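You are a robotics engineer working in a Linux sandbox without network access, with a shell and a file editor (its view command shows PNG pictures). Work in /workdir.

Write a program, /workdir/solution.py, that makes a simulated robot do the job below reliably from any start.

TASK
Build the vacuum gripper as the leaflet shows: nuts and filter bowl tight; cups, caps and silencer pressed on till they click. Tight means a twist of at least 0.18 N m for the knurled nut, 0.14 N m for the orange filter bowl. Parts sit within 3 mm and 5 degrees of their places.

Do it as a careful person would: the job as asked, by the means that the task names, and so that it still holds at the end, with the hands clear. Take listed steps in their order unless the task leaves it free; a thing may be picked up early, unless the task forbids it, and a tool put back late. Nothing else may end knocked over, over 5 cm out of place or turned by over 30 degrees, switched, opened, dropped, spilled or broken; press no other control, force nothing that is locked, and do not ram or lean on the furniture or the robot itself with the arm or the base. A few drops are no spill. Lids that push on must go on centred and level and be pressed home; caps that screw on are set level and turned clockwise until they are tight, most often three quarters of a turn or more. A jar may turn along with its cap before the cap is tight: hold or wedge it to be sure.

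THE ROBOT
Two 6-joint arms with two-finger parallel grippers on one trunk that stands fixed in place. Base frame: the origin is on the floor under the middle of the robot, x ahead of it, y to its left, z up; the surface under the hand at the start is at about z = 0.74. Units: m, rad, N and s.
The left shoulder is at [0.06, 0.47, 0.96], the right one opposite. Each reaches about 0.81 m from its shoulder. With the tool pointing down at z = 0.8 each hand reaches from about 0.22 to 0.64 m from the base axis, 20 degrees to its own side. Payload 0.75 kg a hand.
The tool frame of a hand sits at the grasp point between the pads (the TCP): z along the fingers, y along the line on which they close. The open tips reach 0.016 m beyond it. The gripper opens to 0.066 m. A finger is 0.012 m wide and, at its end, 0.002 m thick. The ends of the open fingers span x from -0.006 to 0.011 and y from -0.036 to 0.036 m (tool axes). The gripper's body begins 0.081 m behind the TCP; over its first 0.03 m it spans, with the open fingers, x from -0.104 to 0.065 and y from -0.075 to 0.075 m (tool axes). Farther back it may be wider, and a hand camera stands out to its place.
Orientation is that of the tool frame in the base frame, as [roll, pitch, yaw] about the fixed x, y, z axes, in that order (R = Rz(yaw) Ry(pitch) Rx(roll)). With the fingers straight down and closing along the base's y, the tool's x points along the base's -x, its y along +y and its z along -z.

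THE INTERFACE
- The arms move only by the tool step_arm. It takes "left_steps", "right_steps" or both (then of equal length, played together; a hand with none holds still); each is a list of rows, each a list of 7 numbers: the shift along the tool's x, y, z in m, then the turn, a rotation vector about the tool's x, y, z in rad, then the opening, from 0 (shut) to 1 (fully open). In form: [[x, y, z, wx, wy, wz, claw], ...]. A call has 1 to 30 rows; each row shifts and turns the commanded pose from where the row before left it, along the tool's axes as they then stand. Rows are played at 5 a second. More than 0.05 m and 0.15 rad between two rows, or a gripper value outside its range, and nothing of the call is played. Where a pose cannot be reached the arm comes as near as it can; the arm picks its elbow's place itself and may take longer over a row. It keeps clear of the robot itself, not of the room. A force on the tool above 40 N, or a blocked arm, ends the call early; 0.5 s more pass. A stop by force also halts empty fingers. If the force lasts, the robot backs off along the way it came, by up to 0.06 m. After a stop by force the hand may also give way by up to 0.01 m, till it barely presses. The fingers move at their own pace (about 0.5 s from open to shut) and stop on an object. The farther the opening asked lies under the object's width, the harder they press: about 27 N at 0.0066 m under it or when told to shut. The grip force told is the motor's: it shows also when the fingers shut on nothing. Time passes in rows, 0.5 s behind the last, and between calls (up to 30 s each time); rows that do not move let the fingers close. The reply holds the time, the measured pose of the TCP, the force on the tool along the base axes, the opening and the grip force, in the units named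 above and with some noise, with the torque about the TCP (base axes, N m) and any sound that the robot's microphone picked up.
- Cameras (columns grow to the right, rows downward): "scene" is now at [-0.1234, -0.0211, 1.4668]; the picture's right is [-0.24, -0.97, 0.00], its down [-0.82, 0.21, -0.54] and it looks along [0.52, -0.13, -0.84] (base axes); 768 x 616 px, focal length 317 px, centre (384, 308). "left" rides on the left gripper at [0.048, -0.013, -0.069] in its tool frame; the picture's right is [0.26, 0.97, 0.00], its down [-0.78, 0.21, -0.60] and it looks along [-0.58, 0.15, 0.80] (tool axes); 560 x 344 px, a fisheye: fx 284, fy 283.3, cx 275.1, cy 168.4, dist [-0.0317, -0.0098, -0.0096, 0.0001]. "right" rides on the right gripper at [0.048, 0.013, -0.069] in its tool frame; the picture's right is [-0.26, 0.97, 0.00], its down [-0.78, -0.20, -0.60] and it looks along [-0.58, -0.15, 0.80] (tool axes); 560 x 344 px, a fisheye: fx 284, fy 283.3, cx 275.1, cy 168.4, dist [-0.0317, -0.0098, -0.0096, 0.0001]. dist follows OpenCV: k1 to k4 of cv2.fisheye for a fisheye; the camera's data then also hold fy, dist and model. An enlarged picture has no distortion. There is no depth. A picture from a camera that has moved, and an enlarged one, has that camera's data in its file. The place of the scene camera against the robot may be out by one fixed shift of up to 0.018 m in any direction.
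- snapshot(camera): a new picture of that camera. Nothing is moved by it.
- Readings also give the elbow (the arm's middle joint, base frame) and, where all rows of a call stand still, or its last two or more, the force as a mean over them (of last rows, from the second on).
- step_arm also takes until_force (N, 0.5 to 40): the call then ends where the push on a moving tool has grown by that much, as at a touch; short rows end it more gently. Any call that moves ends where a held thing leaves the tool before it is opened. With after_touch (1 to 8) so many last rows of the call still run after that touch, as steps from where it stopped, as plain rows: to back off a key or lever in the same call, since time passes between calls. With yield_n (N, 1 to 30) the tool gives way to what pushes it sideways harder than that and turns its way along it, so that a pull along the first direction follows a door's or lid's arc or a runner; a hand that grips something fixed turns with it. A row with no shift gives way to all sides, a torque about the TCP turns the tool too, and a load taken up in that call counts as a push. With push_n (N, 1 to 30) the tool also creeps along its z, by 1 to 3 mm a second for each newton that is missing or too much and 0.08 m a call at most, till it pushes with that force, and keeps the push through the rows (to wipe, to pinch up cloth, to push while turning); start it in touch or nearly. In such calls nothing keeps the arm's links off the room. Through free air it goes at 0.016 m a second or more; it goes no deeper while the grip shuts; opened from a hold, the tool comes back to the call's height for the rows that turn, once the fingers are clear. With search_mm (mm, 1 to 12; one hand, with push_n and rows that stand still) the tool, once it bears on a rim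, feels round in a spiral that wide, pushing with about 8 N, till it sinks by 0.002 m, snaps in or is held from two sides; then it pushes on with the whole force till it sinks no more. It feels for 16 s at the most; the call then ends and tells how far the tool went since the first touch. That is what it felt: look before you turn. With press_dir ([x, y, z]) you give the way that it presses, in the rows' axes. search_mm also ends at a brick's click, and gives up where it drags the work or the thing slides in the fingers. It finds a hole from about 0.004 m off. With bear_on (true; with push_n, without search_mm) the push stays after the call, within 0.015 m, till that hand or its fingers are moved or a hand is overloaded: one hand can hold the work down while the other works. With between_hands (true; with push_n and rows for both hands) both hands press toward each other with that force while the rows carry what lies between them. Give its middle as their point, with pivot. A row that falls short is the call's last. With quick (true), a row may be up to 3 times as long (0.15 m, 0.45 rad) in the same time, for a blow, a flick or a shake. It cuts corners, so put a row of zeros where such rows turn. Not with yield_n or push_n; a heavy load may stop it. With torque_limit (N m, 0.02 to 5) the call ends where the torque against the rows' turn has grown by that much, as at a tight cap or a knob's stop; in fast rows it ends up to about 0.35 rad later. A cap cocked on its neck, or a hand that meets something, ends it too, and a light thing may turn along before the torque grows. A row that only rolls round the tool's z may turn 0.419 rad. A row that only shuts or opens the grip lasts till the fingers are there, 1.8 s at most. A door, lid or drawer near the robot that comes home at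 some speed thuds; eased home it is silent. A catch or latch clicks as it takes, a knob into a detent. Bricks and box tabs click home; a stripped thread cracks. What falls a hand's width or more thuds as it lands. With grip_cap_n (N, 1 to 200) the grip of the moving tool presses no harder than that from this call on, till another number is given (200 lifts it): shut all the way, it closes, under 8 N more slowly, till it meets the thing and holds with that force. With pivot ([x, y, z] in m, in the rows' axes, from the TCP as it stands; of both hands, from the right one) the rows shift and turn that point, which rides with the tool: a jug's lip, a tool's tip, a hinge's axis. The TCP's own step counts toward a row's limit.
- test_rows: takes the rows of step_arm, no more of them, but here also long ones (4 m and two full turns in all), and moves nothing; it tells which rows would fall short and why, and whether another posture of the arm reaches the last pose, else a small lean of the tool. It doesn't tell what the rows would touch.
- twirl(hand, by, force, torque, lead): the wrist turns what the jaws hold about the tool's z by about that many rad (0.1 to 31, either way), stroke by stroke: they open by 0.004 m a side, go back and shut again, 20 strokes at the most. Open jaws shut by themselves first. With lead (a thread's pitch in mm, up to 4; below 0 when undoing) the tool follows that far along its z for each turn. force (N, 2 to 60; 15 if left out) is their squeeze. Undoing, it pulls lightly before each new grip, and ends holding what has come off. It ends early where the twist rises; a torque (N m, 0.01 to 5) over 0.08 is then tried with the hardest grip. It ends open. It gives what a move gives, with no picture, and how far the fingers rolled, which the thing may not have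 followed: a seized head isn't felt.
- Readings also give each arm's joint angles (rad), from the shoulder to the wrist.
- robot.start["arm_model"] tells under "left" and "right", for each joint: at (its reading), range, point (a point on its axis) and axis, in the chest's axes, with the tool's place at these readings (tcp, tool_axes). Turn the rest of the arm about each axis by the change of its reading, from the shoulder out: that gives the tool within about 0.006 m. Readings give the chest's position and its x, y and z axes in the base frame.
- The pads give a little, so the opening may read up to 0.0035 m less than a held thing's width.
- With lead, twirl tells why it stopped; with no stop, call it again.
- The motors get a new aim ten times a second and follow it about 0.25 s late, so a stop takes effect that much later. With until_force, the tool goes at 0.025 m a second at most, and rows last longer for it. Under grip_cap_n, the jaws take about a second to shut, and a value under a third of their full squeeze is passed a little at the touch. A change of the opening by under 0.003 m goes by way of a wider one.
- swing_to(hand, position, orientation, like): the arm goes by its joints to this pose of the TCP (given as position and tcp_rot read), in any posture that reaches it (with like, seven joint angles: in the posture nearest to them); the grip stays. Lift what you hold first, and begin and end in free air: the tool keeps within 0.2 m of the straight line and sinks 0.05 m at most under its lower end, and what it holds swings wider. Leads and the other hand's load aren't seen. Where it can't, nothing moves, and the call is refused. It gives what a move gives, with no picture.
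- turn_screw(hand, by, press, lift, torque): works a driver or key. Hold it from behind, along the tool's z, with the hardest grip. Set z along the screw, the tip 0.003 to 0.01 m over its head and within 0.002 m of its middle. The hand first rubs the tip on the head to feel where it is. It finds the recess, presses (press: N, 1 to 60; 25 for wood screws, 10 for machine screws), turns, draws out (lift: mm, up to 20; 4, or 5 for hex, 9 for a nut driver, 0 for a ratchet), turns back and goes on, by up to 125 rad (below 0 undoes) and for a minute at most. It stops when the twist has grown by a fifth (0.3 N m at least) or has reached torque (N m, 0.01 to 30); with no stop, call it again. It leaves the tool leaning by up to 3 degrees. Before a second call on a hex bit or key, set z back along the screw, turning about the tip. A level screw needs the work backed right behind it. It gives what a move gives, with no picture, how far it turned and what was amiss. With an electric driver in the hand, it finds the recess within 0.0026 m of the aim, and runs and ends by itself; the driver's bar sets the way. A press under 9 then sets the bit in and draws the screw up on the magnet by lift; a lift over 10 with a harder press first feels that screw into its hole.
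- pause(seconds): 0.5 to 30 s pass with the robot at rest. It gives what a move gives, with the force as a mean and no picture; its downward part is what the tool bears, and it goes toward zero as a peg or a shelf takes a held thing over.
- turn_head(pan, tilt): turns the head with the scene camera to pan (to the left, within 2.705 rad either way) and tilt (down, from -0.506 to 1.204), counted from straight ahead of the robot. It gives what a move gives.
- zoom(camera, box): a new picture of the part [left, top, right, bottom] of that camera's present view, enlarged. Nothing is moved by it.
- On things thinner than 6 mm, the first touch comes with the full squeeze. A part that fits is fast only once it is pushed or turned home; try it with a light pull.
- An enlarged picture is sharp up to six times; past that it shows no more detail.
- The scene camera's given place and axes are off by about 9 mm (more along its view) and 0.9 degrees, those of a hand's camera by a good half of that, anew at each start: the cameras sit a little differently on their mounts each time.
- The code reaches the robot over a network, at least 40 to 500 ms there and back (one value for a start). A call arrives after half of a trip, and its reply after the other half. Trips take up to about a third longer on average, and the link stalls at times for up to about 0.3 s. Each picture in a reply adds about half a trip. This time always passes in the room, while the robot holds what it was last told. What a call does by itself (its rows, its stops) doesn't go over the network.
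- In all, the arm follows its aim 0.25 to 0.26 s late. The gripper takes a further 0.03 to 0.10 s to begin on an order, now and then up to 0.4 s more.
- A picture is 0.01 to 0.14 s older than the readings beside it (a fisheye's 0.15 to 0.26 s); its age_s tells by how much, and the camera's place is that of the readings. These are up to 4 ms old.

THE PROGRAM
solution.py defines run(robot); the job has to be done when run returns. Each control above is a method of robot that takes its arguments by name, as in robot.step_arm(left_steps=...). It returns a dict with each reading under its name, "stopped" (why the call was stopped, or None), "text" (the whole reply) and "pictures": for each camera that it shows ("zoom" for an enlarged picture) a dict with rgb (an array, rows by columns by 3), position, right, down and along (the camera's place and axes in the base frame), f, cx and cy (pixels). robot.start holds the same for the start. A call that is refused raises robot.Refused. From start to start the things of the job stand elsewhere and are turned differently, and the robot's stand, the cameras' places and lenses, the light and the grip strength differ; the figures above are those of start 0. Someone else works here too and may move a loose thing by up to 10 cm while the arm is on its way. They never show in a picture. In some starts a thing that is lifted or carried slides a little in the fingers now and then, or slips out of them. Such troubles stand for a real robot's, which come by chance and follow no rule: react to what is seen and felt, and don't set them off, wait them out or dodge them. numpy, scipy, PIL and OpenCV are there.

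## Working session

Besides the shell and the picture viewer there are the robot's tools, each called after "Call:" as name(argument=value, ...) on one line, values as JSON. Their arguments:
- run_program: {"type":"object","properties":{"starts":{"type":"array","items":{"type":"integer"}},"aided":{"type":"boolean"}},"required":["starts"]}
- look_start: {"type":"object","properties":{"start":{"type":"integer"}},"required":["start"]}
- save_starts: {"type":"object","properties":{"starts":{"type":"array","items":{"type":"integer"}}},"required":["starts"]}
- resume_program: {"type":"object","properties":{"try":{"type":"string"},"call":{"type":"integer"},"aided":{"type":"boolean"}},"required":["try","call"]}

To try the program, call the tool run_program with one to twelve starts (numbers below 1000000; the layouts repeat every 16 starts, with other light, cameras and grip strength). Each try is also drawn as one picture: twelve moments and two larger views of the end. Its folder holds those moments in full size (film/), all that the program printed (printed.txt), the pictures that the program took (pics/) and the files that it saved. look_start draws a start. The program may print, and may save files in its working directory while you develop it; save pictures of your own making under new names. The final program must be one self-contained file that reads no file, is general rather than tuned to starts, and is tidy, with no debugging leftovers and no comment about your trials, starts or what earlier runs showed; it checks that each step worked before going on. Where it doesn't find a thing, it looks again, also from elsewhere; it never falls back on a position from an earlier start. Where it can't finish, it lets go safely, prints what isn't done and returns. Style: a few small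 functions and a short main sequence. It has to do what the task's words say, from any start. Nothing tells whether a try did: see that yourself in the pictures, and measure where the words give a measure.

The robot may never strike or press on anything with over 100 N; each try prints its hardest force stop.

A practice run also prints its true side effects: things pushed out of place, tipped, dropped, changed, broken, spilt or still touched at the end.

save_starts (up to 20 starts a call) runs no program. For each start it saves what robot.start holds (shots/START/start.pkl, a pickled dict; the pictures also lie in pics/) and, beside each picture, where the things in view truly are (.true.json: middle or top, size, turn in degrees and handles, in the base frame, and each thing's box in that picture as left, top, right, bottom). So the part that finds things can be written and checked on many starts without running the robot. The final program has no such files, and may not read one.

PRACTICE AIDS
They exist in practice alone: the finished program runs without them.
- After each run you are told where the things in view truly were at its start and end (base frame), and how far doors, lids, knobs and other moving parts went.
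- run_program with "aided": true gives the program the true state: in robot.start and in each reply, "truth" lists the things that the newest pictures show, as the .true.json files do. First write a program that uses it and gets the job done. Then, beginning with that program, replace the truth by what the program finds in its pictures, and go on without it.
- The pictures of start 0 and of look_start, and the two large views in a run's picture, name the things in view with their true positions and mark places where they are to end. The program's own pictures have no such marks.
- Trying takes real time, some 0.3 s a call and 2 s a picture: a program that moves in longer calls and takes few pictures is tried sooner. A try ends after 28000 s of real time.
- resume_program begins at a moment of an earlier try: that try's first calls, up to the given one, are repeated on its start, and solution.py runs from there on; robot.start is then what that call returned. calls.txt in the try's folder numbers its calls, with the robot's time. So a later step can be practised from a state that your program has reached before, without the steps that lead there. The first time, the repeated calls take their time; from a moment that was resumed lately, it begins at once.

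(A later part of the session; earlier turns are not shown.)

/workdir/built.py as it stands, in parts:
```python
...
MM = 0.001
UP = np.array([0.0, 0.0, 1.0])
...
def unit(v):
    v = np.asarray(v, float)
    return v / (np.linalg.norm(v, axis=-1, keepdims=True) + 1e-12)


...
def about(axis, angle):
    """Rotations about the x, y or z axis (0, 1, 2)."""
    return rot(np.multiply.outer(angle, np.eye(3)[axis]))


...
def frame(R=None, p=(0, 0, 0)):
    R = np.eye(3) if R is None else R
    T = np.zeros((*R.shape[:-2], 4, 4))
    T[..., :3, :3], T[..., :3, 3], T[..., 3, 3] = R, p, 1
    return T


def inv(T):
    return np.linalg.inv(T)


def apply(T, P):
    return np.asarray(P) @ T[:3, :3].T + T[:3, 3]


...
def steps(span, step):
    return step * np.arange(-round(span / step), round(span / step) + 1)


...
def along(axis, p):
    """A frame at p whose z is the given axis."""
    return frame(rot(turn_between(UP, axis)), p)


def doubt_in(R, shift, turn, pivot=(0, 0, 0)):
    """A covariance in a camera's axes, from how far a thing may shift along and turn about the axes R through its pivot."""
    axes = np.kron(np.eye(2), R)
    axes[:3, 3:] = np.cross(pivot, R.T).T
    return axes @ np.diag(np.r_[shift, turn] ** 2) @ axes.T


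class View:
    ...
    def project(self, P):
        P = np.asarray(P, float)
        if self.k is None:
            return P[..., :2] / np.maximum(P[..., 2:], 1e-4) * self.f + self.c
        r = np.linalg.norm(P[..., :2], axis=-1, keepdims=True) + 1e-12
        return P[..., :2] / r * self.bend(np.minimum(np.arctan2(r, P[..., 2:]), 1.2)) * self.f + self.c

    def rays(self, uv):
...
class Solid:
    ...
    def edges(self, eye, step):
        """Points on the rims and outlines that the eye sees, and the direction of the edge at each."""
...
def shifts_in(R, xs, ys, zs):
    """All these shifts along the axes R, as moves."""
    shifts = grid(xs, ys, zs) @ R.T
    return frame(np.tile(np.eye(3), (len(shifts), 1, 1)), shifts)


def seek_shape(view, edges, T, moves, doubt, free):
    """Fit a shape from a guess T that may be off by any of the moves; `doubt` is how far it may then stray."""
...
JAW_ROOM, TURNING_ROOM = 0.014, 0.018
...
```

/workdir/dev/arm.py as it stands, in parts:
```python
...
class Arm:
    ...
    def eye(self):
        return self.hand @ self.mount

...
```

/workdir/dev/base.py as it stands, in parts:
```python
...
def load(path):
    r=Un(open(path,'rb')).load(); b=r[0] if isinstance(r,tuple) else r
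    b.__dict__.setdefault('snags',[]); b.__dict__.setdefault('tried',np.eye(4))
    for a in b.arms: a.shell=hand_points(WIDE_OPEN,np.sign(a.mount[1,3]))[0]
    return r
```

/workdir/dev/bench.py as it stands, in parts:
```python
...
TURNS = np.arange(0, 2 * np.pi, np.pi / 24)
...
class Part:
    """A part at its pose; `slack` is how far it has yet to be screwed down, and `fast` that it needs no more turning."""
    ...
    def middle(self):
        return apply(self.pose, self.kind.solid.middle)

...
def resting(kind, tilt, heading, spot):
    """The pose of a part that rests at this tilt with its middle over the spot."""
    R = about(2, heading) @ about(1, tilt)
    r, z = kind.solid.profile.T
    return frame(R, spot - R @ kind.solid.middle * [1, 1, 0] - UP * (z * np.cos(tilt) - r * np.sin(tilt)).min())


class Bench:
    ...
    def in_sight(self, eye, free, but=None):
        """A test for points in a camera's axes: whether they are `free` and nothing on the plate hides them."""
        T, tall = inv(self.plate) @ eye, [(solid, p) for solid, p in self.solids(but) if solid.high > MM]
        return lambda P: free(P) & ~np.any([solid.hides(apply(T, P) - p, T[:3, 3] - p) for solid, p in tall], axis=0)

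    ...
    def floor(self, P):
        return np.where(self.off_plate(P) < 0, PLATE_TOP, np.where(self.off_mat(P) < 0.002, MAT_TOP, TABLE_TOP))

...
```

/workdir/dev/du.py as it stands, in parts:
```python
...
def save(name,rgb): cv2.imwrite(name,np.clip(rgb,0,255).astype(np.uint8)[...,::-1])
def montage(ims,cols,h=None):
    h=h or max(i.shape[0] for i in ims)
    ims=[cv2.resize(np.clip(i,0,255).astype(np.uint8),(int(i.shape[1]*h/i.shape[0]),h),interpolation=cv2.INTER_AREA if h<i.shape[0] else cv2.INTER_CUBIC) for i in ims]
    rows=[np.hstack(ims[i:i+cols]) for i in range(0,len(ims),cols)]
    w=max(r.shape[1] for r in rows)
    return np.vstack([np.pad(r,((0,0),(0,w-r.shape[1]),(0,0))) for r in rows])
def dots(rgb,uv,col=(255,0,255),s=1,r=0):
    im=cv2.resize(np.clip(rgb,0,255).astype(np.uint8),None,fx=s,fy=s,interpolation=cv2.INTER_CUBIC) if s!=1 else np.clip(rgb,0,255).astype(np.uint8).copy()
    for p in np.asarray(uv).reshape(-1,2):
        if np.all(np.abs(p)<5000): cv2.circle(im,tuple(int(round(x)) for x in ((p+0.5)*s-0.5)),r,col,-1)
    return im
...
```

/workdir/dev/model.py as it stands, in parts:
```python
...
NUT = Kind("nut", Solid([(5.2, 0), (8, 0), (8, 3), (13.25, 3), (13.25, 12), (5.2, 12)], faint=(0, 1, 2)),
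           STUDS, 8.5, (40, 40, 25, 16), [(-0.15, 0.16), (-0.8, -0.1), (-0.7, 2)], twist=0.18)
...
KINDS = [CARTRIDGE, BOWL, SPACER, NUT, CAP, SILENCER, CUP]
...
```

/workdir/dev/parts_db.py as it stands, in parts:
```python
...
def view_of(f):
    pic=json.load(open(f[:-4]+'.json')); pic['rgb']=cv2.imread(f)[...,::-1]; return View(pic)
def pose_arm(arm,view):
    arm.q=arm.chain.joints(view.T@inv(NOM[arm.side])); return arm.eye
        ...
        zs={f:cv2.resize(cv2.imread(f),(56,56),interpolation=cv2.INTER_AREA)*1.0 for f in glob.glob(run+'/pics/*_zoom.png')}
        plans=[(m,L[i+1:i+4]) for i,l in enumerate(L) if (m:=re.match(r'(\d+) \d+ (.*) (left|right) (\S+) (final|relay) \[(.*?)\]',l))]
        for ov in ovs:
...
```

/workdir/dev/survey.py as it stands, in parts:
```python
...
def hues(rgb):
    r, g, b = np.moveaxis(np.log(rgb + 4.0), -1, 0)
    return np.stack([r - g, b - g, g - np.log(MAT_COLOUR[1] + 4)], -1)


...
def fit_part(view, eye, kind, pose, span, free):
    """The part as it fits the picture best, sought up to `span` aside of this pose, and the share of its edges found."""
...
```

```bash
cd /workdir; cat dev/job.py
```

```text
from look import *

# ---------------------------------------------------------------- handling parts

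PECKS = [size * MM * about(2, 2.4 * i)[0] for i, size in enumerate((0, 0, 0, 0.7, 0.7, 0.7, 1.5, 1.5, 1.5))]
LEAD = PITCH / len(TURNS)


def hover(bench, arm, hand):
    """A pose clear of everything near, from which the fingers point at their place in the given pose."""
    posts = bench.posts()
    height = max(0.82, hand[2, 3] + 0.04, *posts[distance(posts[:, :2], hand[:2, 3]) < 0.14, 3] + 0.04)
    return arm.raised(shifted(hand, -hand[:3, 2] * min(0.12, (hand[2, 3] - height) / hand[2, 2])), height)


def straddle(arm, hand):
    """Bring the open fingers down from above to either side of a part."""
    arm.move(arm.raised(hand, arm.hand[2, 3]), shifted(hand, 0.028 * UP), pace=0.1)
    arm.settle(shifted(hand, 0.02 * UP), 0.002)
    left = arm.lower(shifted(hand, 0.001 * UP), 0.007)
    log('  straddle', traced(arm))  # dev
    if left > 0.004:
        raise Trouble("the fingers met something on their way down")


def pick(bench, arm, part, lean):
    """Take the part up; give False if, seen from near, it lies so differently that this hold will not do."""
    kind, axis, hand = part.kind, part.pose[:3, 2], best_hold(bench, arm, part, lean)
    give_way_to(bench, arm)
    arm.opening, arm.sounds = kind.width + JAW_ROOM, ""
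    arm.travel(hover(bench, arm, hand))
    look_at_part(bench, arm, part)
    cost = hold_costs(bench, arm, part, [lean])[1].min()
    if axis @ part.pose[:3, 2] < 0.98 or cost > lean_costs(bench, part).min() + TIGHT_SPOT / 2:
        return False
    planned, hand = hand, best_hold(bench, arm, part, lean, hand)
    if np.linalg.norm(gap(planned, hand)[3:]) > 0.5:
        arm.travel(hover(bench, arm, hand))
    straddle(arm, hand)
    arm.grip(0)
    log('  width', arm.width, 'held', apply(inv(arm.hand) @ part.pose, UP * kind.hold) * 1000)  # dev
    if not arm.holds(kind):
        raise Trouble(f"the fingers missed the {kind.name}")
    grip = inv(arm.hand) @ part.pose @ frame(None, UP * kind.hold)
    grip = nudge(grip, np.r_[0, -grip[1, 3], 0, turn_between(grip[:3, 2], grip[:3, 2] * [1, 0, 1])])
    arm.load, arm.held, arm.last_view = part, grip @ frame(None, -UP * kind.hold), None
    bench.loose.remove(part)
    arm.lift(0.02, 0.06)
    look_at_load(arm, arm.snapshot())
    return True


def let_go(arm):
    """Stop pressing, open the fingers and draw them off; give the part, at the pose where it was left."""
    part = arm.load
    part.pose = arm.hand @ arm.held
    arm.play([arm.q + arm.sag + DRAG * [0, 0.7, 0, 0, 0, 0]])
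    arm.grip(part.kind.width + 0.008)
    arm.load = None
    arm.lift(0.04)
    return part


def set_down(bench, arm, pose):
    hand = hand_for(bench, arm, pose)
    arm.travel(arm.raised(hand, hand[2, 3] + 0.03))
    look_at_load(arm, arm.snapshot())
    hand = hand_for(bench, arm, pose, hand)
    arm.settle(shifted(hand, 0.012 * UP), 0.003)
    arm.lower(shifted(hand, -0.003 * UP), 0.004, 0.004)
    log('  set down', traced(arm))  # dev
    part = let_go(arm)
    part.pose = shifted(pose, (part.middle - Part(part.kind, pose).middle) * [1, 1, 0])
    bench.loose.append(part)


def fetch(bench, parts, goals):
    """Get one of the parts into a hand that can bring it to a goal, by way of the mat if need be; give arm and goal."""
    for _ in range(7):
        part, arm, lean, pose = next_move(bench, parts, goals)
        final = any(pose is goal for goal in goals)
        log(bench.robot.n, round(bench.robot.clock), part.kind.name, arm.side, round(lean, 1), 'final' if final else 'relay', apply(inv(bench.plate), part.middle)[:2] * 1000, (inv(bench.plate) @ pose)[:2, 3] * 1000, round(bench.last_cost, 1))  # dev
        if pick(bench, arm, part, lean):
            if final:
                return arm, pose
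            set_down(bench, arm, pose)
        parts = [part]
    raise Trouble(f"the {parts[0].kind.name} does not come to hand")


def put_aside(bench, part):
    set_down(bench, *fetch(bench, [part], [resting(part.kind, 0, 0, spot) for spot in free_spots(bench, part.kind)]))


def clear_the_way(bench):
    """Put aside, while they can still be gripped, the parts that the growing gripper or a neighbour would hem in."""
    for part in [part for part in bench.loose if bench.off_plate(part.middle) > 0]:
        later, step = copy.copy(bench), KINDS.index(part.kind)
        later.fitted = [Part(kind, bench.plate @ frame(None, p)) for kind in KINDS[:step + 1] for p in kind.seats]
        later.loose = [other for other in bench.loose if KINDS.index(other.kind) >= step]
        if lean_costs(later, part).min() < TIGHT_SPOT:
            continue
        for other in sorted(bench.loose, key=lambda other: distance(other.middle, part.middle))[1:3]:
            near = distance(other.middle, part.middle) < 0.06
            if near and lean_costs(bench, other).min() < TIGHT_SPOT < lean_costs(bench, part).min():
                put_aside(bench, other)
        put_aside(bench, part)


def rub(arm, hand, height):
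    """Rock the wrist so that the load circles on the rim it has met; give whether it sinks to this height over the pose."""
    here, reach = shifted(hand, -arm.miss(hand)[2] * UP), hand[:3, 2] * arm.chain.links[2]
    lag = arm.aim - arm.q
    for angles in np.arange(45).reshape(-1, 3) * np.pi / 6:
        swings = [turn_between(reach, reach + (2.5 + 0.1 * angle) * MM * about(2, angle)[0]) for angle in angles]
        arm.play([arm.joints_for(nudge(here, np.r_[rot(swing) @ reach - reach, swing]), arm.q[3]) + lag for swing in swings])
        arm.trace.append(np.r_[arm.miss(hand)[:3], arm.force[2] / 1000])  # dev
        if -arm.miss(hand)[2] < height:
            return True
    return False


def line_up(bench, arm, seat):
    """Lower the load onto its fitting, trying a little to each side if it stops on the rim; give the hand's pose at home."""
    kind, hand = arm.load.kind, hand_for(bench, arm, seat)
    arm.travel(arm.raised(hand, hand[2, 3] + kind.clear + 0.014))
    for peck in PECKS:
        look_at_load(arm, look_at_plate(bench, arm)[0])
        log('  over seat', (apply(inv(bench.plate) @ arm.hand @ arm.held, np.zeros(3)) * 1000).round(1), truth(bench, Part(kind, arm.hand @ arm.held)))  # dev
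        hand = hand_for(bench, arm, shifted(seat, peck), hand)
        arm.lower(shifted(hand, UP * (kind.rim - 0.006)), 0.003)
        log('  enter', traced(arm))  # dev
        if arm.clicked or -arm.miss(hand)[2] < kind.rim - 0.0025 or kind is BOWL and rub(arm, hand, kind.rim - 0.0025):
            log('  rubbed', traced(arm))  # dev
            return hand
        log('  NOT IN', arm.miss(hand)[:3] * 1000, traced(arm))  # dev
        arm.lift(kind.clear - kind.rim + 0.012, 0.05)
        arm.last_view = None
    raise Trouble(f"the {kind.name} does not go onto its fitting")


def put_on(bench, arm, seat):
    kind, hand = arm.load.kind, line_up(bench, arm, seat)
    if kind.clicks:
        arm.lower(shifted(hand, -0.01 * UP), 0.002, 0.014)
    else:
        arm.lower(shifted(hand, UP * (kind.thread - 0.003)), 0.005)
    log('  home', arm.miss(hand)[:3] * 1000, arm.sounds, traced(arm))  # dev
    part = let_go(arm)
    if not arm.clicked:
        part = look_at_seat(bench, arm, kind, seat)
    bench.enter(part, arm.clicked)
    if part in bench.loose:
        raise Trouble(f"the {kind.name} is not down on its seat")


def stroke(arm, kind, arc, pieces=1, limit=np.inf, opening=0):
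    """Grip, turn along the arc, let go and return. Gives the wrist's torque after each piece of the turn, which ends
    where that is over the limit."""
    arm.grip(opening)
    if opening == 0 and not arm.holds(kind):
        raise Trouble(f"the fingers missed the {kind.name}")
    tr = f'{arm.width * 1000:.1f}'  # dev
    torques = []
    for piece in np.array_split(np.arange(1, len(arc)), pieces):
        arm.move(*shifted(arc[piece], -0.002 * UP))
        torques.append(arm.torque[2])
        m = arm.miss(arc[piece[-1]]); tr += f' ({torques[-1]:.2f} {np.degrees(m[5]):.1f} xy{np.hypot(*m[:2]) * 1000:.1f} z{m[2] * 1000:.0f} F{np.hypot(*arm.force[:2]):.0f})'  # dev
        if torques[-1] > limit:
            break
    arm.grip(kind.width + TURNING_ROOM)
    arm.move(*arc[piece[-1] - 1:0:-3], arc[0], quick=True)
    arm.allow(arc[0], 0.5)
    log('  stroke', piece[-1], tr, 'back', (arm.miss(arc[0])[:3] * 1000).round(1))  # dev
    arm.settle(arc[0], 0.0025)
    arm.trace.clear()  # dev
    return np.array(torques)


def run_down(arm, part, arc):
    """Turn the part down its thread in long strokes, to just short of home."""
    straddle(arm, shifted(arc[0], UP * np.clip(part.slack - 0.002, 0, 0.006)))
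    while (count := min(len(arc) - 1, int((part.slack - 0.0003) / LEAD))) > 2:
        raised = shifted(arc[:count + 1], UP * np.clip(part.slack - 0.002, 0, 0.006))
        part.slack -= count * LEAD
        stroke(arm, part.kind, raised)


def tighten(arm, part, start):
    """Turn step by step till the part has borne its twist in four grips, or twice that twist in two. A stroke with open
    fingers tells the friction in the joints. The bowl comes tight at once, so its steps are small."""
    kind, pieces, firm = part.kind, 12 if part.kind is BOWL else 4, 0
    arc = part.pose @ frame(about(2, np.linspace(0, -np.pi / 6, pieces + 1))) @ inv(part.pose) @ start
    friction = stroke(arm, kind, arc, pieces, opening=arm.opening).mean()
    for _ in range(40):
        twists = stroke(arm, kind, arc, pieces, friction + 2 * kind.twist) - friction
        part.slack -= PITCH / 12 * len(twists) / pieces
        if part.slack < 0.00015:
            firm += np.clip(twists.max() // kind.twist, 0, 2)
        log('   twist', round(twists.max(), 2), 'FIRM' * int(twists.max() > kind.twist), round(part.slack * 1000, 2))  # dev
        if firm >= 4:
            return
    raise Trouble(f"the {kind.name} does not come tight")


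def screw_on(bench, part):
    checkpoint(bench, 'screw')  # dev
    kind, (arm, arc) = part.kind, turning_arc(bench, part)
    log(bench.robot.n, round(bench.robot.clock), 'screw', kind.name, arm.side, len(arc), 'lean', np.arccos(min(1, -arc[0][2, 2])).round(2))  # dev
    give_way_to(bench, arm)
    arm.opening, arm.sounds = kind.width + TURNING_ROOM, ""
    arm.travel(arm.raised(arc[0], arc[0][2, 3] + 0.05))
    height = look_at_seat(bench, arm, kind, part.pose).pose[2, 3] - part.pose[2, 3]
    if abs(height - part.slack) > 0.0012:
        part.slack = height - 0.001
    run_down(arm, part, arc)
    tighten(arm, part, arc[0])
    log('  height by count', round(part.slack * 1000, 2))  # dev
    arm.lift(0.045)
    if look_at_seat(bench, arm, kind, part.pose).pose[2, 3] - part.pose[2, 3] > 0.002:
        raise Trouble(f"the {kind.name} has stuck short of home")
    part.fast = True


# ---------------------------------------------------------------- the job


def fit_all(bench, kind):
    """Fit all parts of one kind, the far row first so that the hand need not reach over finished ones."""
    while True:
        for part in bench.fitted:
            if not part.fast:
                screw_on(bench, part)
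        seats, parts = bench.empty_seats(kind), [part for part in bench.loose if part.kind is kind]
        if not seats:
            return
        if not parts:
            raise Trouble(f"no {kind.name} is to be seen")
        checkpoint(bench, kind.name)  # dev
        row = [seat for seat in seats if (inv(seats[0]) @ seat)[1, 3] > -0.03]
        put_on(bench, *fetch(bench, parts, row))


def put_down_anyhow(bench, arm):
    kind = arm.load.kind
    for tilt, heading, spot in itertools.product((0, np.pi / 2, np.pi), TURNS[::6], free_spots(bench, kind)):
        with contextlib.suppress(Trouble):
            if arm.load and arm.holds(kind):
                set_down(bench, arm, resting(kind, tilt, heading, spot))


def stand_back(bench):
    """Put down whatever is held, and take both arms out of the way."""
    for arm in bench.arms:
        if arm.load:
            put_down_anyhow(bench, arm)
        arm.load = None
        arm.grip(max(arm.opening, arm.width + 0.008))
        arm.park()


def undone(bench):
    return ([f"{kind.name} not fitted" for kind in KINDS for _ in bench.empty_seats(kind)]
            + [f"{part.kind.name} not tight" for part in bench.fitted if not part.fast])


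def build(bench):
    """Work through the leaflet; after any trouble, and at the end, stand back and see how things are."""
    least, fruitless = np.inf, 0
    while fruitless < 7:
        try:
            stand_back(bench)
            take_stock(bench)
            if not undone(bench):
                return
            clear_the_way(bench)
            for kind in KINDS:
                fit_all(bench, kind)
        except (Trouble, bench.robot.Refused) as trouble:
            print(f"Looking again, because {trouble}.")
            bench.snags.append(bench.tried)
            log('TROUBLE', bench.robot.n, trouble, __import__('traceback').format_exc()[-500:] if 'step' in str(trouble) or 'row' in str(trouble) else '')  # dev
        left = len(undone(bench)) + sum(len(bench.empty_seats(kind)) for kind in KINDS)
        least, fruitless = min(least, left), 0 if left < least else fruitless + 1


def run(robot):
    bench = Bench(robot)
    try:
        for arm in bench.arms:
            find_fingers(arm)
        find_bench(bench)
        calibrate(bench)
        build(bench)
    except (Trouble, robot.Refused) as trouble:
        print(f"Giving up, because {trouble}.")
    with contextlib.suppress(Trouble, robot.Refused):
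        stand_back(bench)
    left = undone(bench) if bench.plate is not None else ["everything"]
    print("Not done: " + ", ".join(left) + "." if left else "The vacuum gripper is built.")
```

```bash
cd /workdir; python3 -c "
import cv2,numpy as np
fs=['987','1010','1059','1373','981','1686']
ims=[cv2.resize(cv2.imread(f'runs/033_start39/pics/{f}_zoom.png'),(480,480)) for f in fs]
for im,f in zip(ims,fs): cv2.putText(im,f,(5,25),0,0.8,(0,255,255),2)
cv2.imwrite('/tmp/a.png',np.vstack([np.hstack(ims[:3]),np.hstack(ims[3:])]))
"; cat runs/033_start39/printed.txt; cat dev/du.py
```

```text
Looking again, because a pose was out of reach.
Looking again, because the nut is not on its seat.
Looking again, because the nut does not come tight.
Looking again, because the nut does not come tight.
Looking again, because the nut does not come tight.
Looking again, because the nut does not come tight.
Looking again, because the nut does not come tight.
Looking again, because the nut does not come tight.
Looking again, because the nut does not come tight.
Looking again, because the nut does not come tight.
Not done: cap not fitted, cap not fitted, silencer not fitted, cup not fitted, cup not fitted, cup not fitted, cup not fitted, nut not tight.
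import sys,json,glob,pickle,cv2,numpy as np
sys.path.insert(0,'/workdir/dev')
np.set_printoptions(precision=2,suppress=True,linewidth=170)
def loadpic(base):
    d=json.load(open(base+'.json')); d['rgb']=cv2.imread(base+'.png')[...,::-1].copy(); return d
def save(name,rgb): cv2.imwrite(name,np.clip(rgb,0,255).astype(np.uint8)[...,::-1])
def montage(ims,cols,h=None):
    h=h or max(i.shape[0] for i in ims)
    ims=[cv2.resize(np.clip(i,0,255).astype(np.uint8),(int(i.shape[1]*h/i.shape[0]),h),interpolation=cv2.INTER_AREA if h<i.shape[0] else cv2.INTER_CUBIC) for i in ims]
    rows=[np.hstack(ims[i:i+cols]) for i in range(0,len(ims),cols)]
    w=max(r.shape[1] for r in rows)
    return np.vstack([np.pad(r,((0,0),(0,w-r.shape[1]),(0,0))) for r in rows])
def dots(rgb,uv,col=(255,0,255),s=1,r=0):
    im=cv2.resize(np.clip(rgb,0,255).astype(np.uint8),None,fx=s,fy=s,interpolation=cv2.INTER_CUBIC) if s!=1 else np.clip(rgb,0,255).astype(np.uint8).copy()
    for p in np.asarray(uv).reshape(-1,2):
        if np.all(np.abs(p)<5000): cv2.circle(im,tuple(int(round(x)) for x in ((p+0.5)*s-0.5)),r,col,-1)
    return im
def lastrun(k=1): return sorted(glob.glob('/workdir/runs/*'))[-k]
```

View /tmp/a.png

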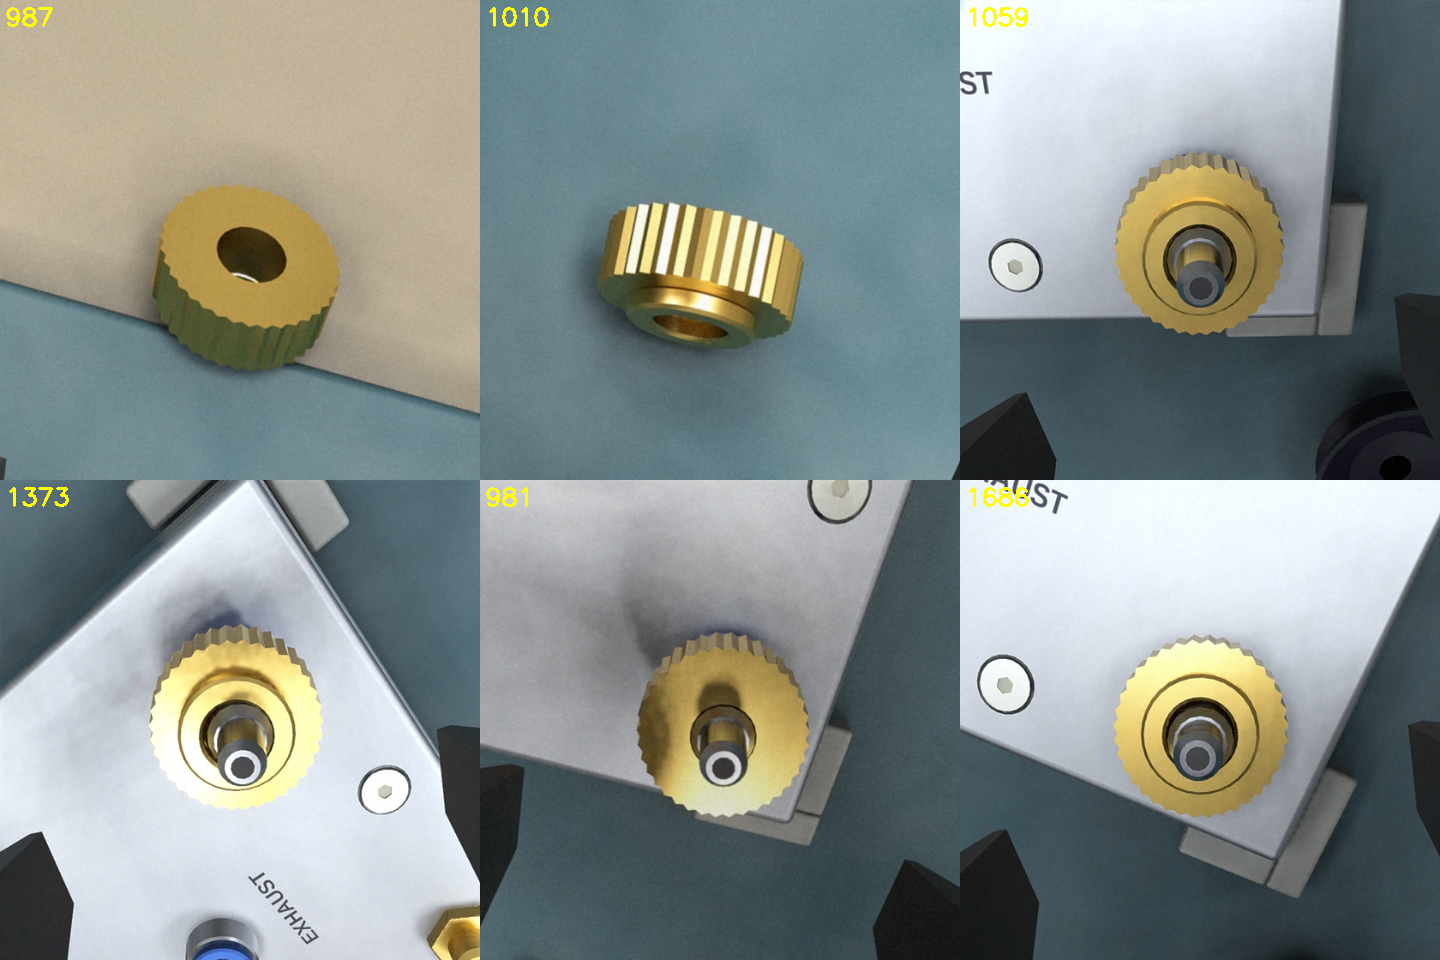

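```bash
cd /workdir/dev; cat > ttwin.py <<'EOF'
"""Offline: evidence for a part's pose against its flipped twin, on saved close looks."""
import sys; sys.path.insert(0,'/workdir/dev')
from parts_db import *
import survey
db=pickle.load(open('/workdir/dev/parts_db.pkl','rb'))
want=sys.argv[1].split(',')
if len(sys.argv)>2: NUT.solid.faint=eval(sys.argv[2])
def evid(fit,eye,view,free):
    P,D=fit[0].kind.solid.edges((inv(fit[0].pose)@eye)[:3,3],MM)
    n=free(apply(inv(eye)@fit[0].pose,P)).sum()
    return n,fit[1],n*(fit[1]-0.5)
for name,kn,side,cp,f,xy,line in db:
    if kn.split()[-1] not in want: continue
    b=base.load(cp); arm=[a for a in b.arms if a.side==side][0]; view=view_of(f); eye=pose_arm(arm,view)
    kind=[k for k in KINDS if k.name==kn][0]; arm.width=kind.width+JAW_ROOM; arm.load=None
    m=re.findall(r'\[(.*?)\]',line); ax=np.array(m[2].split(),float); d=np.array(m[0].split(),float)*MM
    ray=eye[:3,:3]@view.rays(np.array(view.rgb.shape[1::-1])/2)
    pose=along(unit(ax),np.zeros(3)); mid=apply(b.plate,np.r_[xy*MM,0]); 
    fl=b.floor(mid); h=Part(kind,resting(kind,np.arccos(np.clip(unit(ax)[2],-1,1)),0,fl*UP)).middle[2]
    mid=eye[:3,3]+ray*(h-eye[2,3])/ray[2]+d*[1,1,0]
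    pose[:3,3]=mid-pose[:3,:3]@kind.solid.middle
    free=b.in_sight(eye,arm.sees)
    A=fit_part(view,eye,kind,pose,0.012,free)
    B=fit_part(view,eye,kind,A[0].pose@frame(about(0,np.pi),2*kind.solid.middle),0.006,free)
    a,bb=evid(A,eye,view,free),evid(B,eye,view,free)
    print(f'{name:18s} {kn:8s} cos {A[0].pose[2,2]:.2f}  A n{a[0]} s{a[1]:.2f} e{a[2]:.0f} | B n{bb[0]} s{bb[1]:.2f} e{bb[2]:.0f} | diff {a[2]-bb[2]:.0f}', '   <<<<' if a[2]-bb[2]<8 else '',flush=True)
EOF
time python3 ttwin.py nut "(2,)"
```

```text
023_start0:66      nut      cos 1.00  A n183 s0.68 e33 | B n239 s0.39 e-25 | diff 58 
023_start0:92      nut      cos 1.00  A n185 s0.73 e43 | B n241 s0.41 e-22 | diff 65 Traceback (most recent call last):
  File "/workdir/dev/ttwin.py", line 22, in <module>
    free=b.in_sight(eye,arm.sees)
  File "/workdir/dev/bench.py", line 70, in in_sight
    T, tall = inv(self.plate) @ eye, [(solid, p) for solid, p in self.solids(but) if solid.high > MM]
                                                                 ~~~~~~~~~~~^^^^^
  File "/workdir/dev/bench.py", line 65, in solids
    return FITTINGS + [(part.kind.solid, apply(inv(self.plate) @ part.pose, UP * max(0, part.slack)))
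                                                                                        ^^^^^^^^^^
AttributeError: 'Part' object has no attribute 'slack'

real	0m0.914s
user	0m1.119s
sys	0m0.104s
```

```bash
cd /workdir/dev; sed -i 's/^import survey$/import survey; Part.slack=0/' ttwin.py; time python3 ttwin.py nut "(2,)" | awk '{print $1,$4,$6,$7,$8,$11,$12,$13,$16,$17}' | column -c 200
```

```text
bash: column: command not found

real	0m13.899s
user	0m16.478s
sys	0m0.634s
```

```bash
cd /workdir/dev; python3 ttwin.py nut "(2,)" | awk '{print $1,$4,$6,$7,$8,$11,$12,$13,$16,$17}' | paste - - 
```

```text
023_start0:66 1.00 n183 s0.68 e33 n239 s0.39 e-25 58 	023_start0:92 1.00 n185 s0.73 e43 n241 s0.41 e-22 65 
023_start0:542 1.00 n183 s0.68 e32 n239 s0.41 e-21 54 	023_start0:673 1.00 n179 s0.76 e46 n235 s0.50 e-1 47 
023_start0:844 1.00 n183 s0.72 e41 n239 s0.41 e-21 62 	023_start0:975 1.00 n183 s0.73 e43 n239 s0.44 e-14 56 
023_start1:648 1.00 n179 s0.77 e48 n236 s0.44 e-15 64 	023_start1:815 1.00 n184 s0.66 e30 n240 s0.36 e-32 63 
023_start1:1061 1.00 n176 s0.80 e52 n232 s0.53 e7 46 	023_start1:1205 1.00 n184 s0.67 e31 n240 s0.39 e-27 58 
023_start10:404 1.00 n184 s0.70 e36 n240 s0.41 e-21 58 	023_start10:531 1.00 n175 s0.78 e49 n229 s0.53 e6 42 
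023_start10:710 1.00 n178 s0.70 e36 n234 s0.45 e-12 48 	023_start10:851 1.00 n176 s0.95 e80 n220 s0.53 e8 72 
023_start3:402 1.00 n182 s0.74 e44 n238 s0.41 e-22 66 	023_start3:580 1.00 n175 s0.94 e78 n220 s0.56 e13 64 
023_start3:800 1.00 n181 s0.71 e39 n237 s0.42 e-20 58 	023_start3:923 1.00 n175 s0.89 e69 n231 s0.51 e3 66 
024_start2:439 1.00 n180 s0.72 e40 n236 s0.42 e-19 59 	024_start2:645 1.00 n184 s0.72 e41 n240 s0.42 e-20 61 
024_start2:672 1.00 n183 s0.71 e39 n239 s0.40 e-23 62 	024_start2:806 1.00 n181 s0.69 e35 n237 s0.40 e-24 58 
024_start2:958 0.81 n189 s0.92 e78 n214 s0.58 e17 61 	024_start6:411 1.00 n185 s0.70 e36 n241 s0.38 e-30 67 
024_start6:560 1.00 n178 s0.85 e62 n232 s0.48 e-4 66 	024_start6:753 1.00 n181 s0.71 e38 n237 s0.45 e-13 51 
024_start6:896 1.00 n168 s0.82 e54 n224 s0.54 e9 46 	024_start7:94 1.00 n175 s0.30 e-35 n231 s0.19 e-71 36 
024_start8:389 1.00 n184 s0.68 e34 n240 s0.38 e-28 62 	024_start8:526 1.00 n172 s0.81 e53 n227 s0.56 e13 40 
024_start8:748 1.00 n183 s0.69 e34 n239 s0.41 e-23 57 	024_start8:902 1.00 n180 s0.72 e40 n236 s0.44 e-15 55 
031_start36:422 1.00 n185 s0.68 e33 n241 s0.40 e-25 59 	031_start36:570 1.00 n176 s0.76 e45 n231 s0.50 e0 45 
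031_start36:728 1.00 n175 s0.93 e76 n231 s0.60 e24 52 	031_start36:874 1.00 n169 s0.00 e-84 n207 s0.03 e-97 13 
031_start36:887 1.00 n183 s0.74 e44 n239 s0.41 e-22 66 	031_start36:913 1.00 n184 s0.67 e32 n240 s0.40 e-24 56 
031_start37:281 1.00 n175 s0.90 e70 n231 s0.53 e6 64 	031_start37:533 1.00 n183 s0.71 e38 n239 s0.42 e-18 56 
031_start37:675 1.00 n140 s0.83 e46 n191 s0.55 e10 36 	031_start37:868 1.00 n176 s0.72 e39 n231 s0.39 e-25 64 
031_start37:1015 1.00 n182 s0.73 e42 n238 s0.38 e-29 71 	031_start37:1043 1.00 n183 s0.69 e35 n239 s0.41 e-22 57 
031_start41:416 1.00 n185 s0.73 e43 n241 s0.43 e-17 60 	031_start41:559 1.00 n182 s0.72 e40 n238 s0.42 e-18 58 
031_start41:720 1.00 n184 s0.73 e43 n240 s0.44 e-16 58 	031_start41:873 1.00 n182 s0.69 e35 n237 s0.42 e-19 54 
031_start41:902 1.00 n183 s0.69 e34 n239 s0.41 e-22 57 	031_start43:407 1.00 n184 s0.72 e40 n240 s0.40 e-24 65 
031_start43:565 1.00 n137 s0.83 e45 n194 s0.54 e8 37 	031_start43:767 1.00 n174 s0.85 e60 n230 s0.52 e4 57 
031_start43:933 1.00 n176 s0.98 e84 n228 s0.58 e19 65 	031_start43:962 1.00 n182 s0.72 e40 n237 s0.42 e-20 60 
032_start44:403 0.97 n180 s0.70 e37 n200 s0.50 e-1 37 	032_start44:616 1.00 n179 s0.95 e80 n218 s0.60 e21 59 
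032_start44:749 1.00 n168 s0.77 e46 n203 s0.49 e-1 47 	032_start44:903 1.00 n183 s0.72 e40 n238 s0.47 e-6 46 
032_start45:423 1.00 n138 s0.85 e49 n194 s0.53 e6 43 	032_start45:766 1.00 n175 s0.94 e78 n222 s0.58 e17 61 
032_start45:926 1.00 n183 s0.70 e36 n239 s0.39 e-26 62 	032_start45:1075 1.00 n185 s0.67 e31 n241 s0.39 e-25 56 
032_start46:448 1.00 n184 s0.70 e36 n240 s0.41 e-21 57 	032_start46:590 1.00 n185 s0.67 e32 n241 s0.39 e-27 59 
032_start46:820 1.00 n173 s0.80 e52 n228 s0.52 e5 47 	032_start46:980 1.00 n183 s0.71 e39 n239 s0.45 e-11 50 
032_start47:393 0.74 n175 s0.87 e65 n231 s0.55 e12 53 	032_start47:530 1.00 n137 s0.82 e44 n193 s0.51 e1 43 
032_start47:700 1.00 n183 s0.70 e37 n239 s0.41 e-21 58 	032_start47:835 1.00 n175 s0.76 e46 n231 s0.51 e2 44 
```

```bash
cd /workdir/dev; cat > ttwin2.py <<'EOF'
import sys; sys.path.insert(0,'/workdir/dev')
from parts_db import *
NUT.solid.faint=eval(sys.argv[1])
ims=[]
for n,axes in (('987',None),('1010',None),('981',[UP]),('1059',[UP]),('1373',[UP]),('1686',[UP]),('1999',[UP]),('3247',[UP])):
    view=view_of(f'/workdir/runs/033_start39/pics/{n}_zoom.png'); eye=view.T
    h=hues(cv2.GaussianBlur(view.rgb,(0,0),2)); m=np.uint8(h[...,1]<-0.3); m=cv2.morphologyEx(m,cv2.MORPH_CLOSE,np.ones((25,25)))
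    c=max(cv2.findContours(m,cv2.RETR_EXTERNAL,cv2.CHAIN_APPROX_NONE)[0],key=cv2.contourArea); (u,v),r=cv2.minEnclosingCircle(c)
    ray=view.rays(np.array([u,v])); onstud=axes is not None
    free=lambda P: np.ones(len(P),bool)
    res={}
    for sign in (1,-1):
        fits=[]
        for k in (0.92,1,1.08):
            mid=apply(eye,ray*k*0.0135*view.f[0]/r*(1/ray[2]**1.5))
            for ax in (axes or [about(2,a)@about(1,t)@UP for a in TURNS[::4] for t in (0.4,0.84,1.57)]):
                pose=along(ax*sign,np.zeros(3)); pose[:3,3]=mid-pose[:3,:3]@[0,0,0.0075]
                te=inv(eye); off=steps(0.003,0.0006)
                seen,share,_=seek_shape(view,NUT.solid.edges,te@pose,shifts_in(te[:3,:3],off,off,[0]),doubt_in(te[:3,:3],[0.003]*3,[0.03 if onstud else 0.12]*3),free)
                P=NUT.solid.edges(inv(seen)[:3,3],MM)[0]
                fits.append((len(P)*(share-0.5),len(P),share,seen))
        e,nn,s,seen=max(fits,key=lambda f:f[0]); res[sign]=(e,nn,s,(eye@seen)[2,2])
        ims.append(du.dots(view.rgb,view.project(apply(seen,NUT.solid.edges(inv(seen)[:3,3],MM)[0])),r=2))
    print(n,{k:np.round(v,2) for k,v in res.items()})
du.save('/tmp/a.png',du.montage(ims,4,380))
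EOF
time python3 ttwin2.py "(2,)"
```

```text
987 {1: array([ 62.84, 175.  ,   0.86,   0.81]), -1: array([-24.31, 236.  ,   0.4 ,  -0.89])}
1010 {1: array([ 34.94, 214.  ,   0.66,   0.01]), -1: array([ 35.26, 214.  ,   0.66,   0.01])}
981 {1: array([ 40.41, 182.  ,   0.72,   1.  ]), -1: array([ 18.67, 237.  ,   0.58,  -1.  ])}
1059 {1: array([ 40.05, 182.  ,   0.72,   1.  ]), -1: array([ 34.1 , 238.  ,   0.64,  -1.  ])}
1373 {1: array([ 40.62, 183.  ,   0.72,   1.  ]), -1: array([ 29.85, 239.  ,   0.62,  -1.  ])}
1686 {1: array([ 40.81, 178.  ,   0.73,   1.  ]), -1: array([ 23.04, 229.  ,   0.6 ,  -1.  ])}
1999 {1: array([ 53.  , 182.  ,   0.79,   1.  ]), -1: array([ 30.  , 237.  ,   0.63,  -1.  ])}
3247 {1: array([ 39.36, 137.  ,   0.79,   1.  ]), -1: array([ 19.77, 190.  ,   0.6 ,  -1.  ])}
real	0m17.817s
user	0m17.908s
sys	0m0.078s
```

View /tmp/a.png

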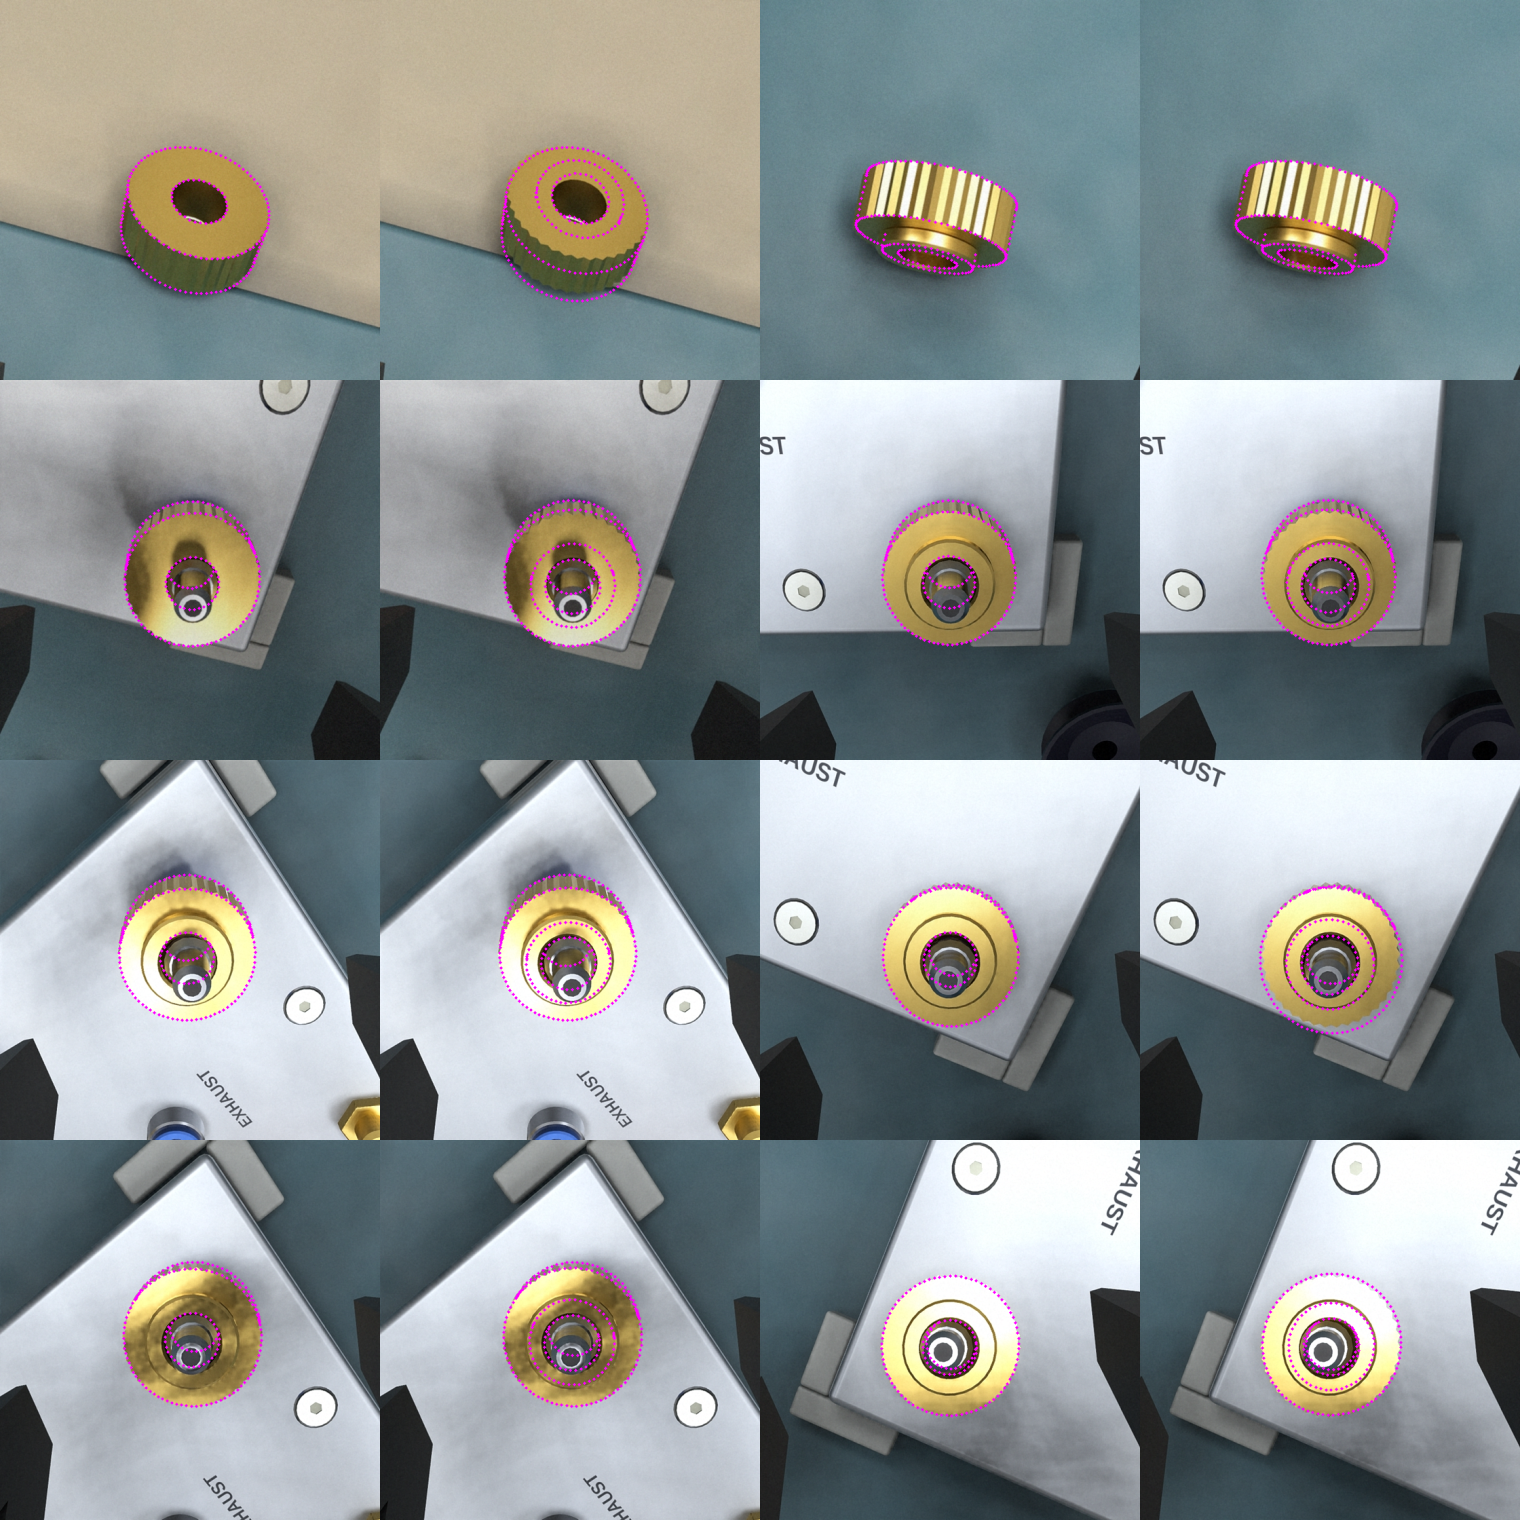

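```bash
cd /workdir; python3 -c "
import cv2,numpy as np
def crop(f,c,s): 
    im=cv2.imread(f'runs/033_start39/pics/{f}_zoom.png'); return cv2.resize(im[c[1]-s:c[1]+s,c[0]-s:c[0]+s],(750,750),interpolation=cv2.INTER_CUBIC)
cv2.imwrite('/tmp/a.png',np.vstack([np.hstack([crop('1010',(260,320),130),crop('1686',(280,298),130)]),np.hstack([crop('1059',(280,285),130),crop('1373',(275,278),130)])]))
"
```

```text
(no output)
```

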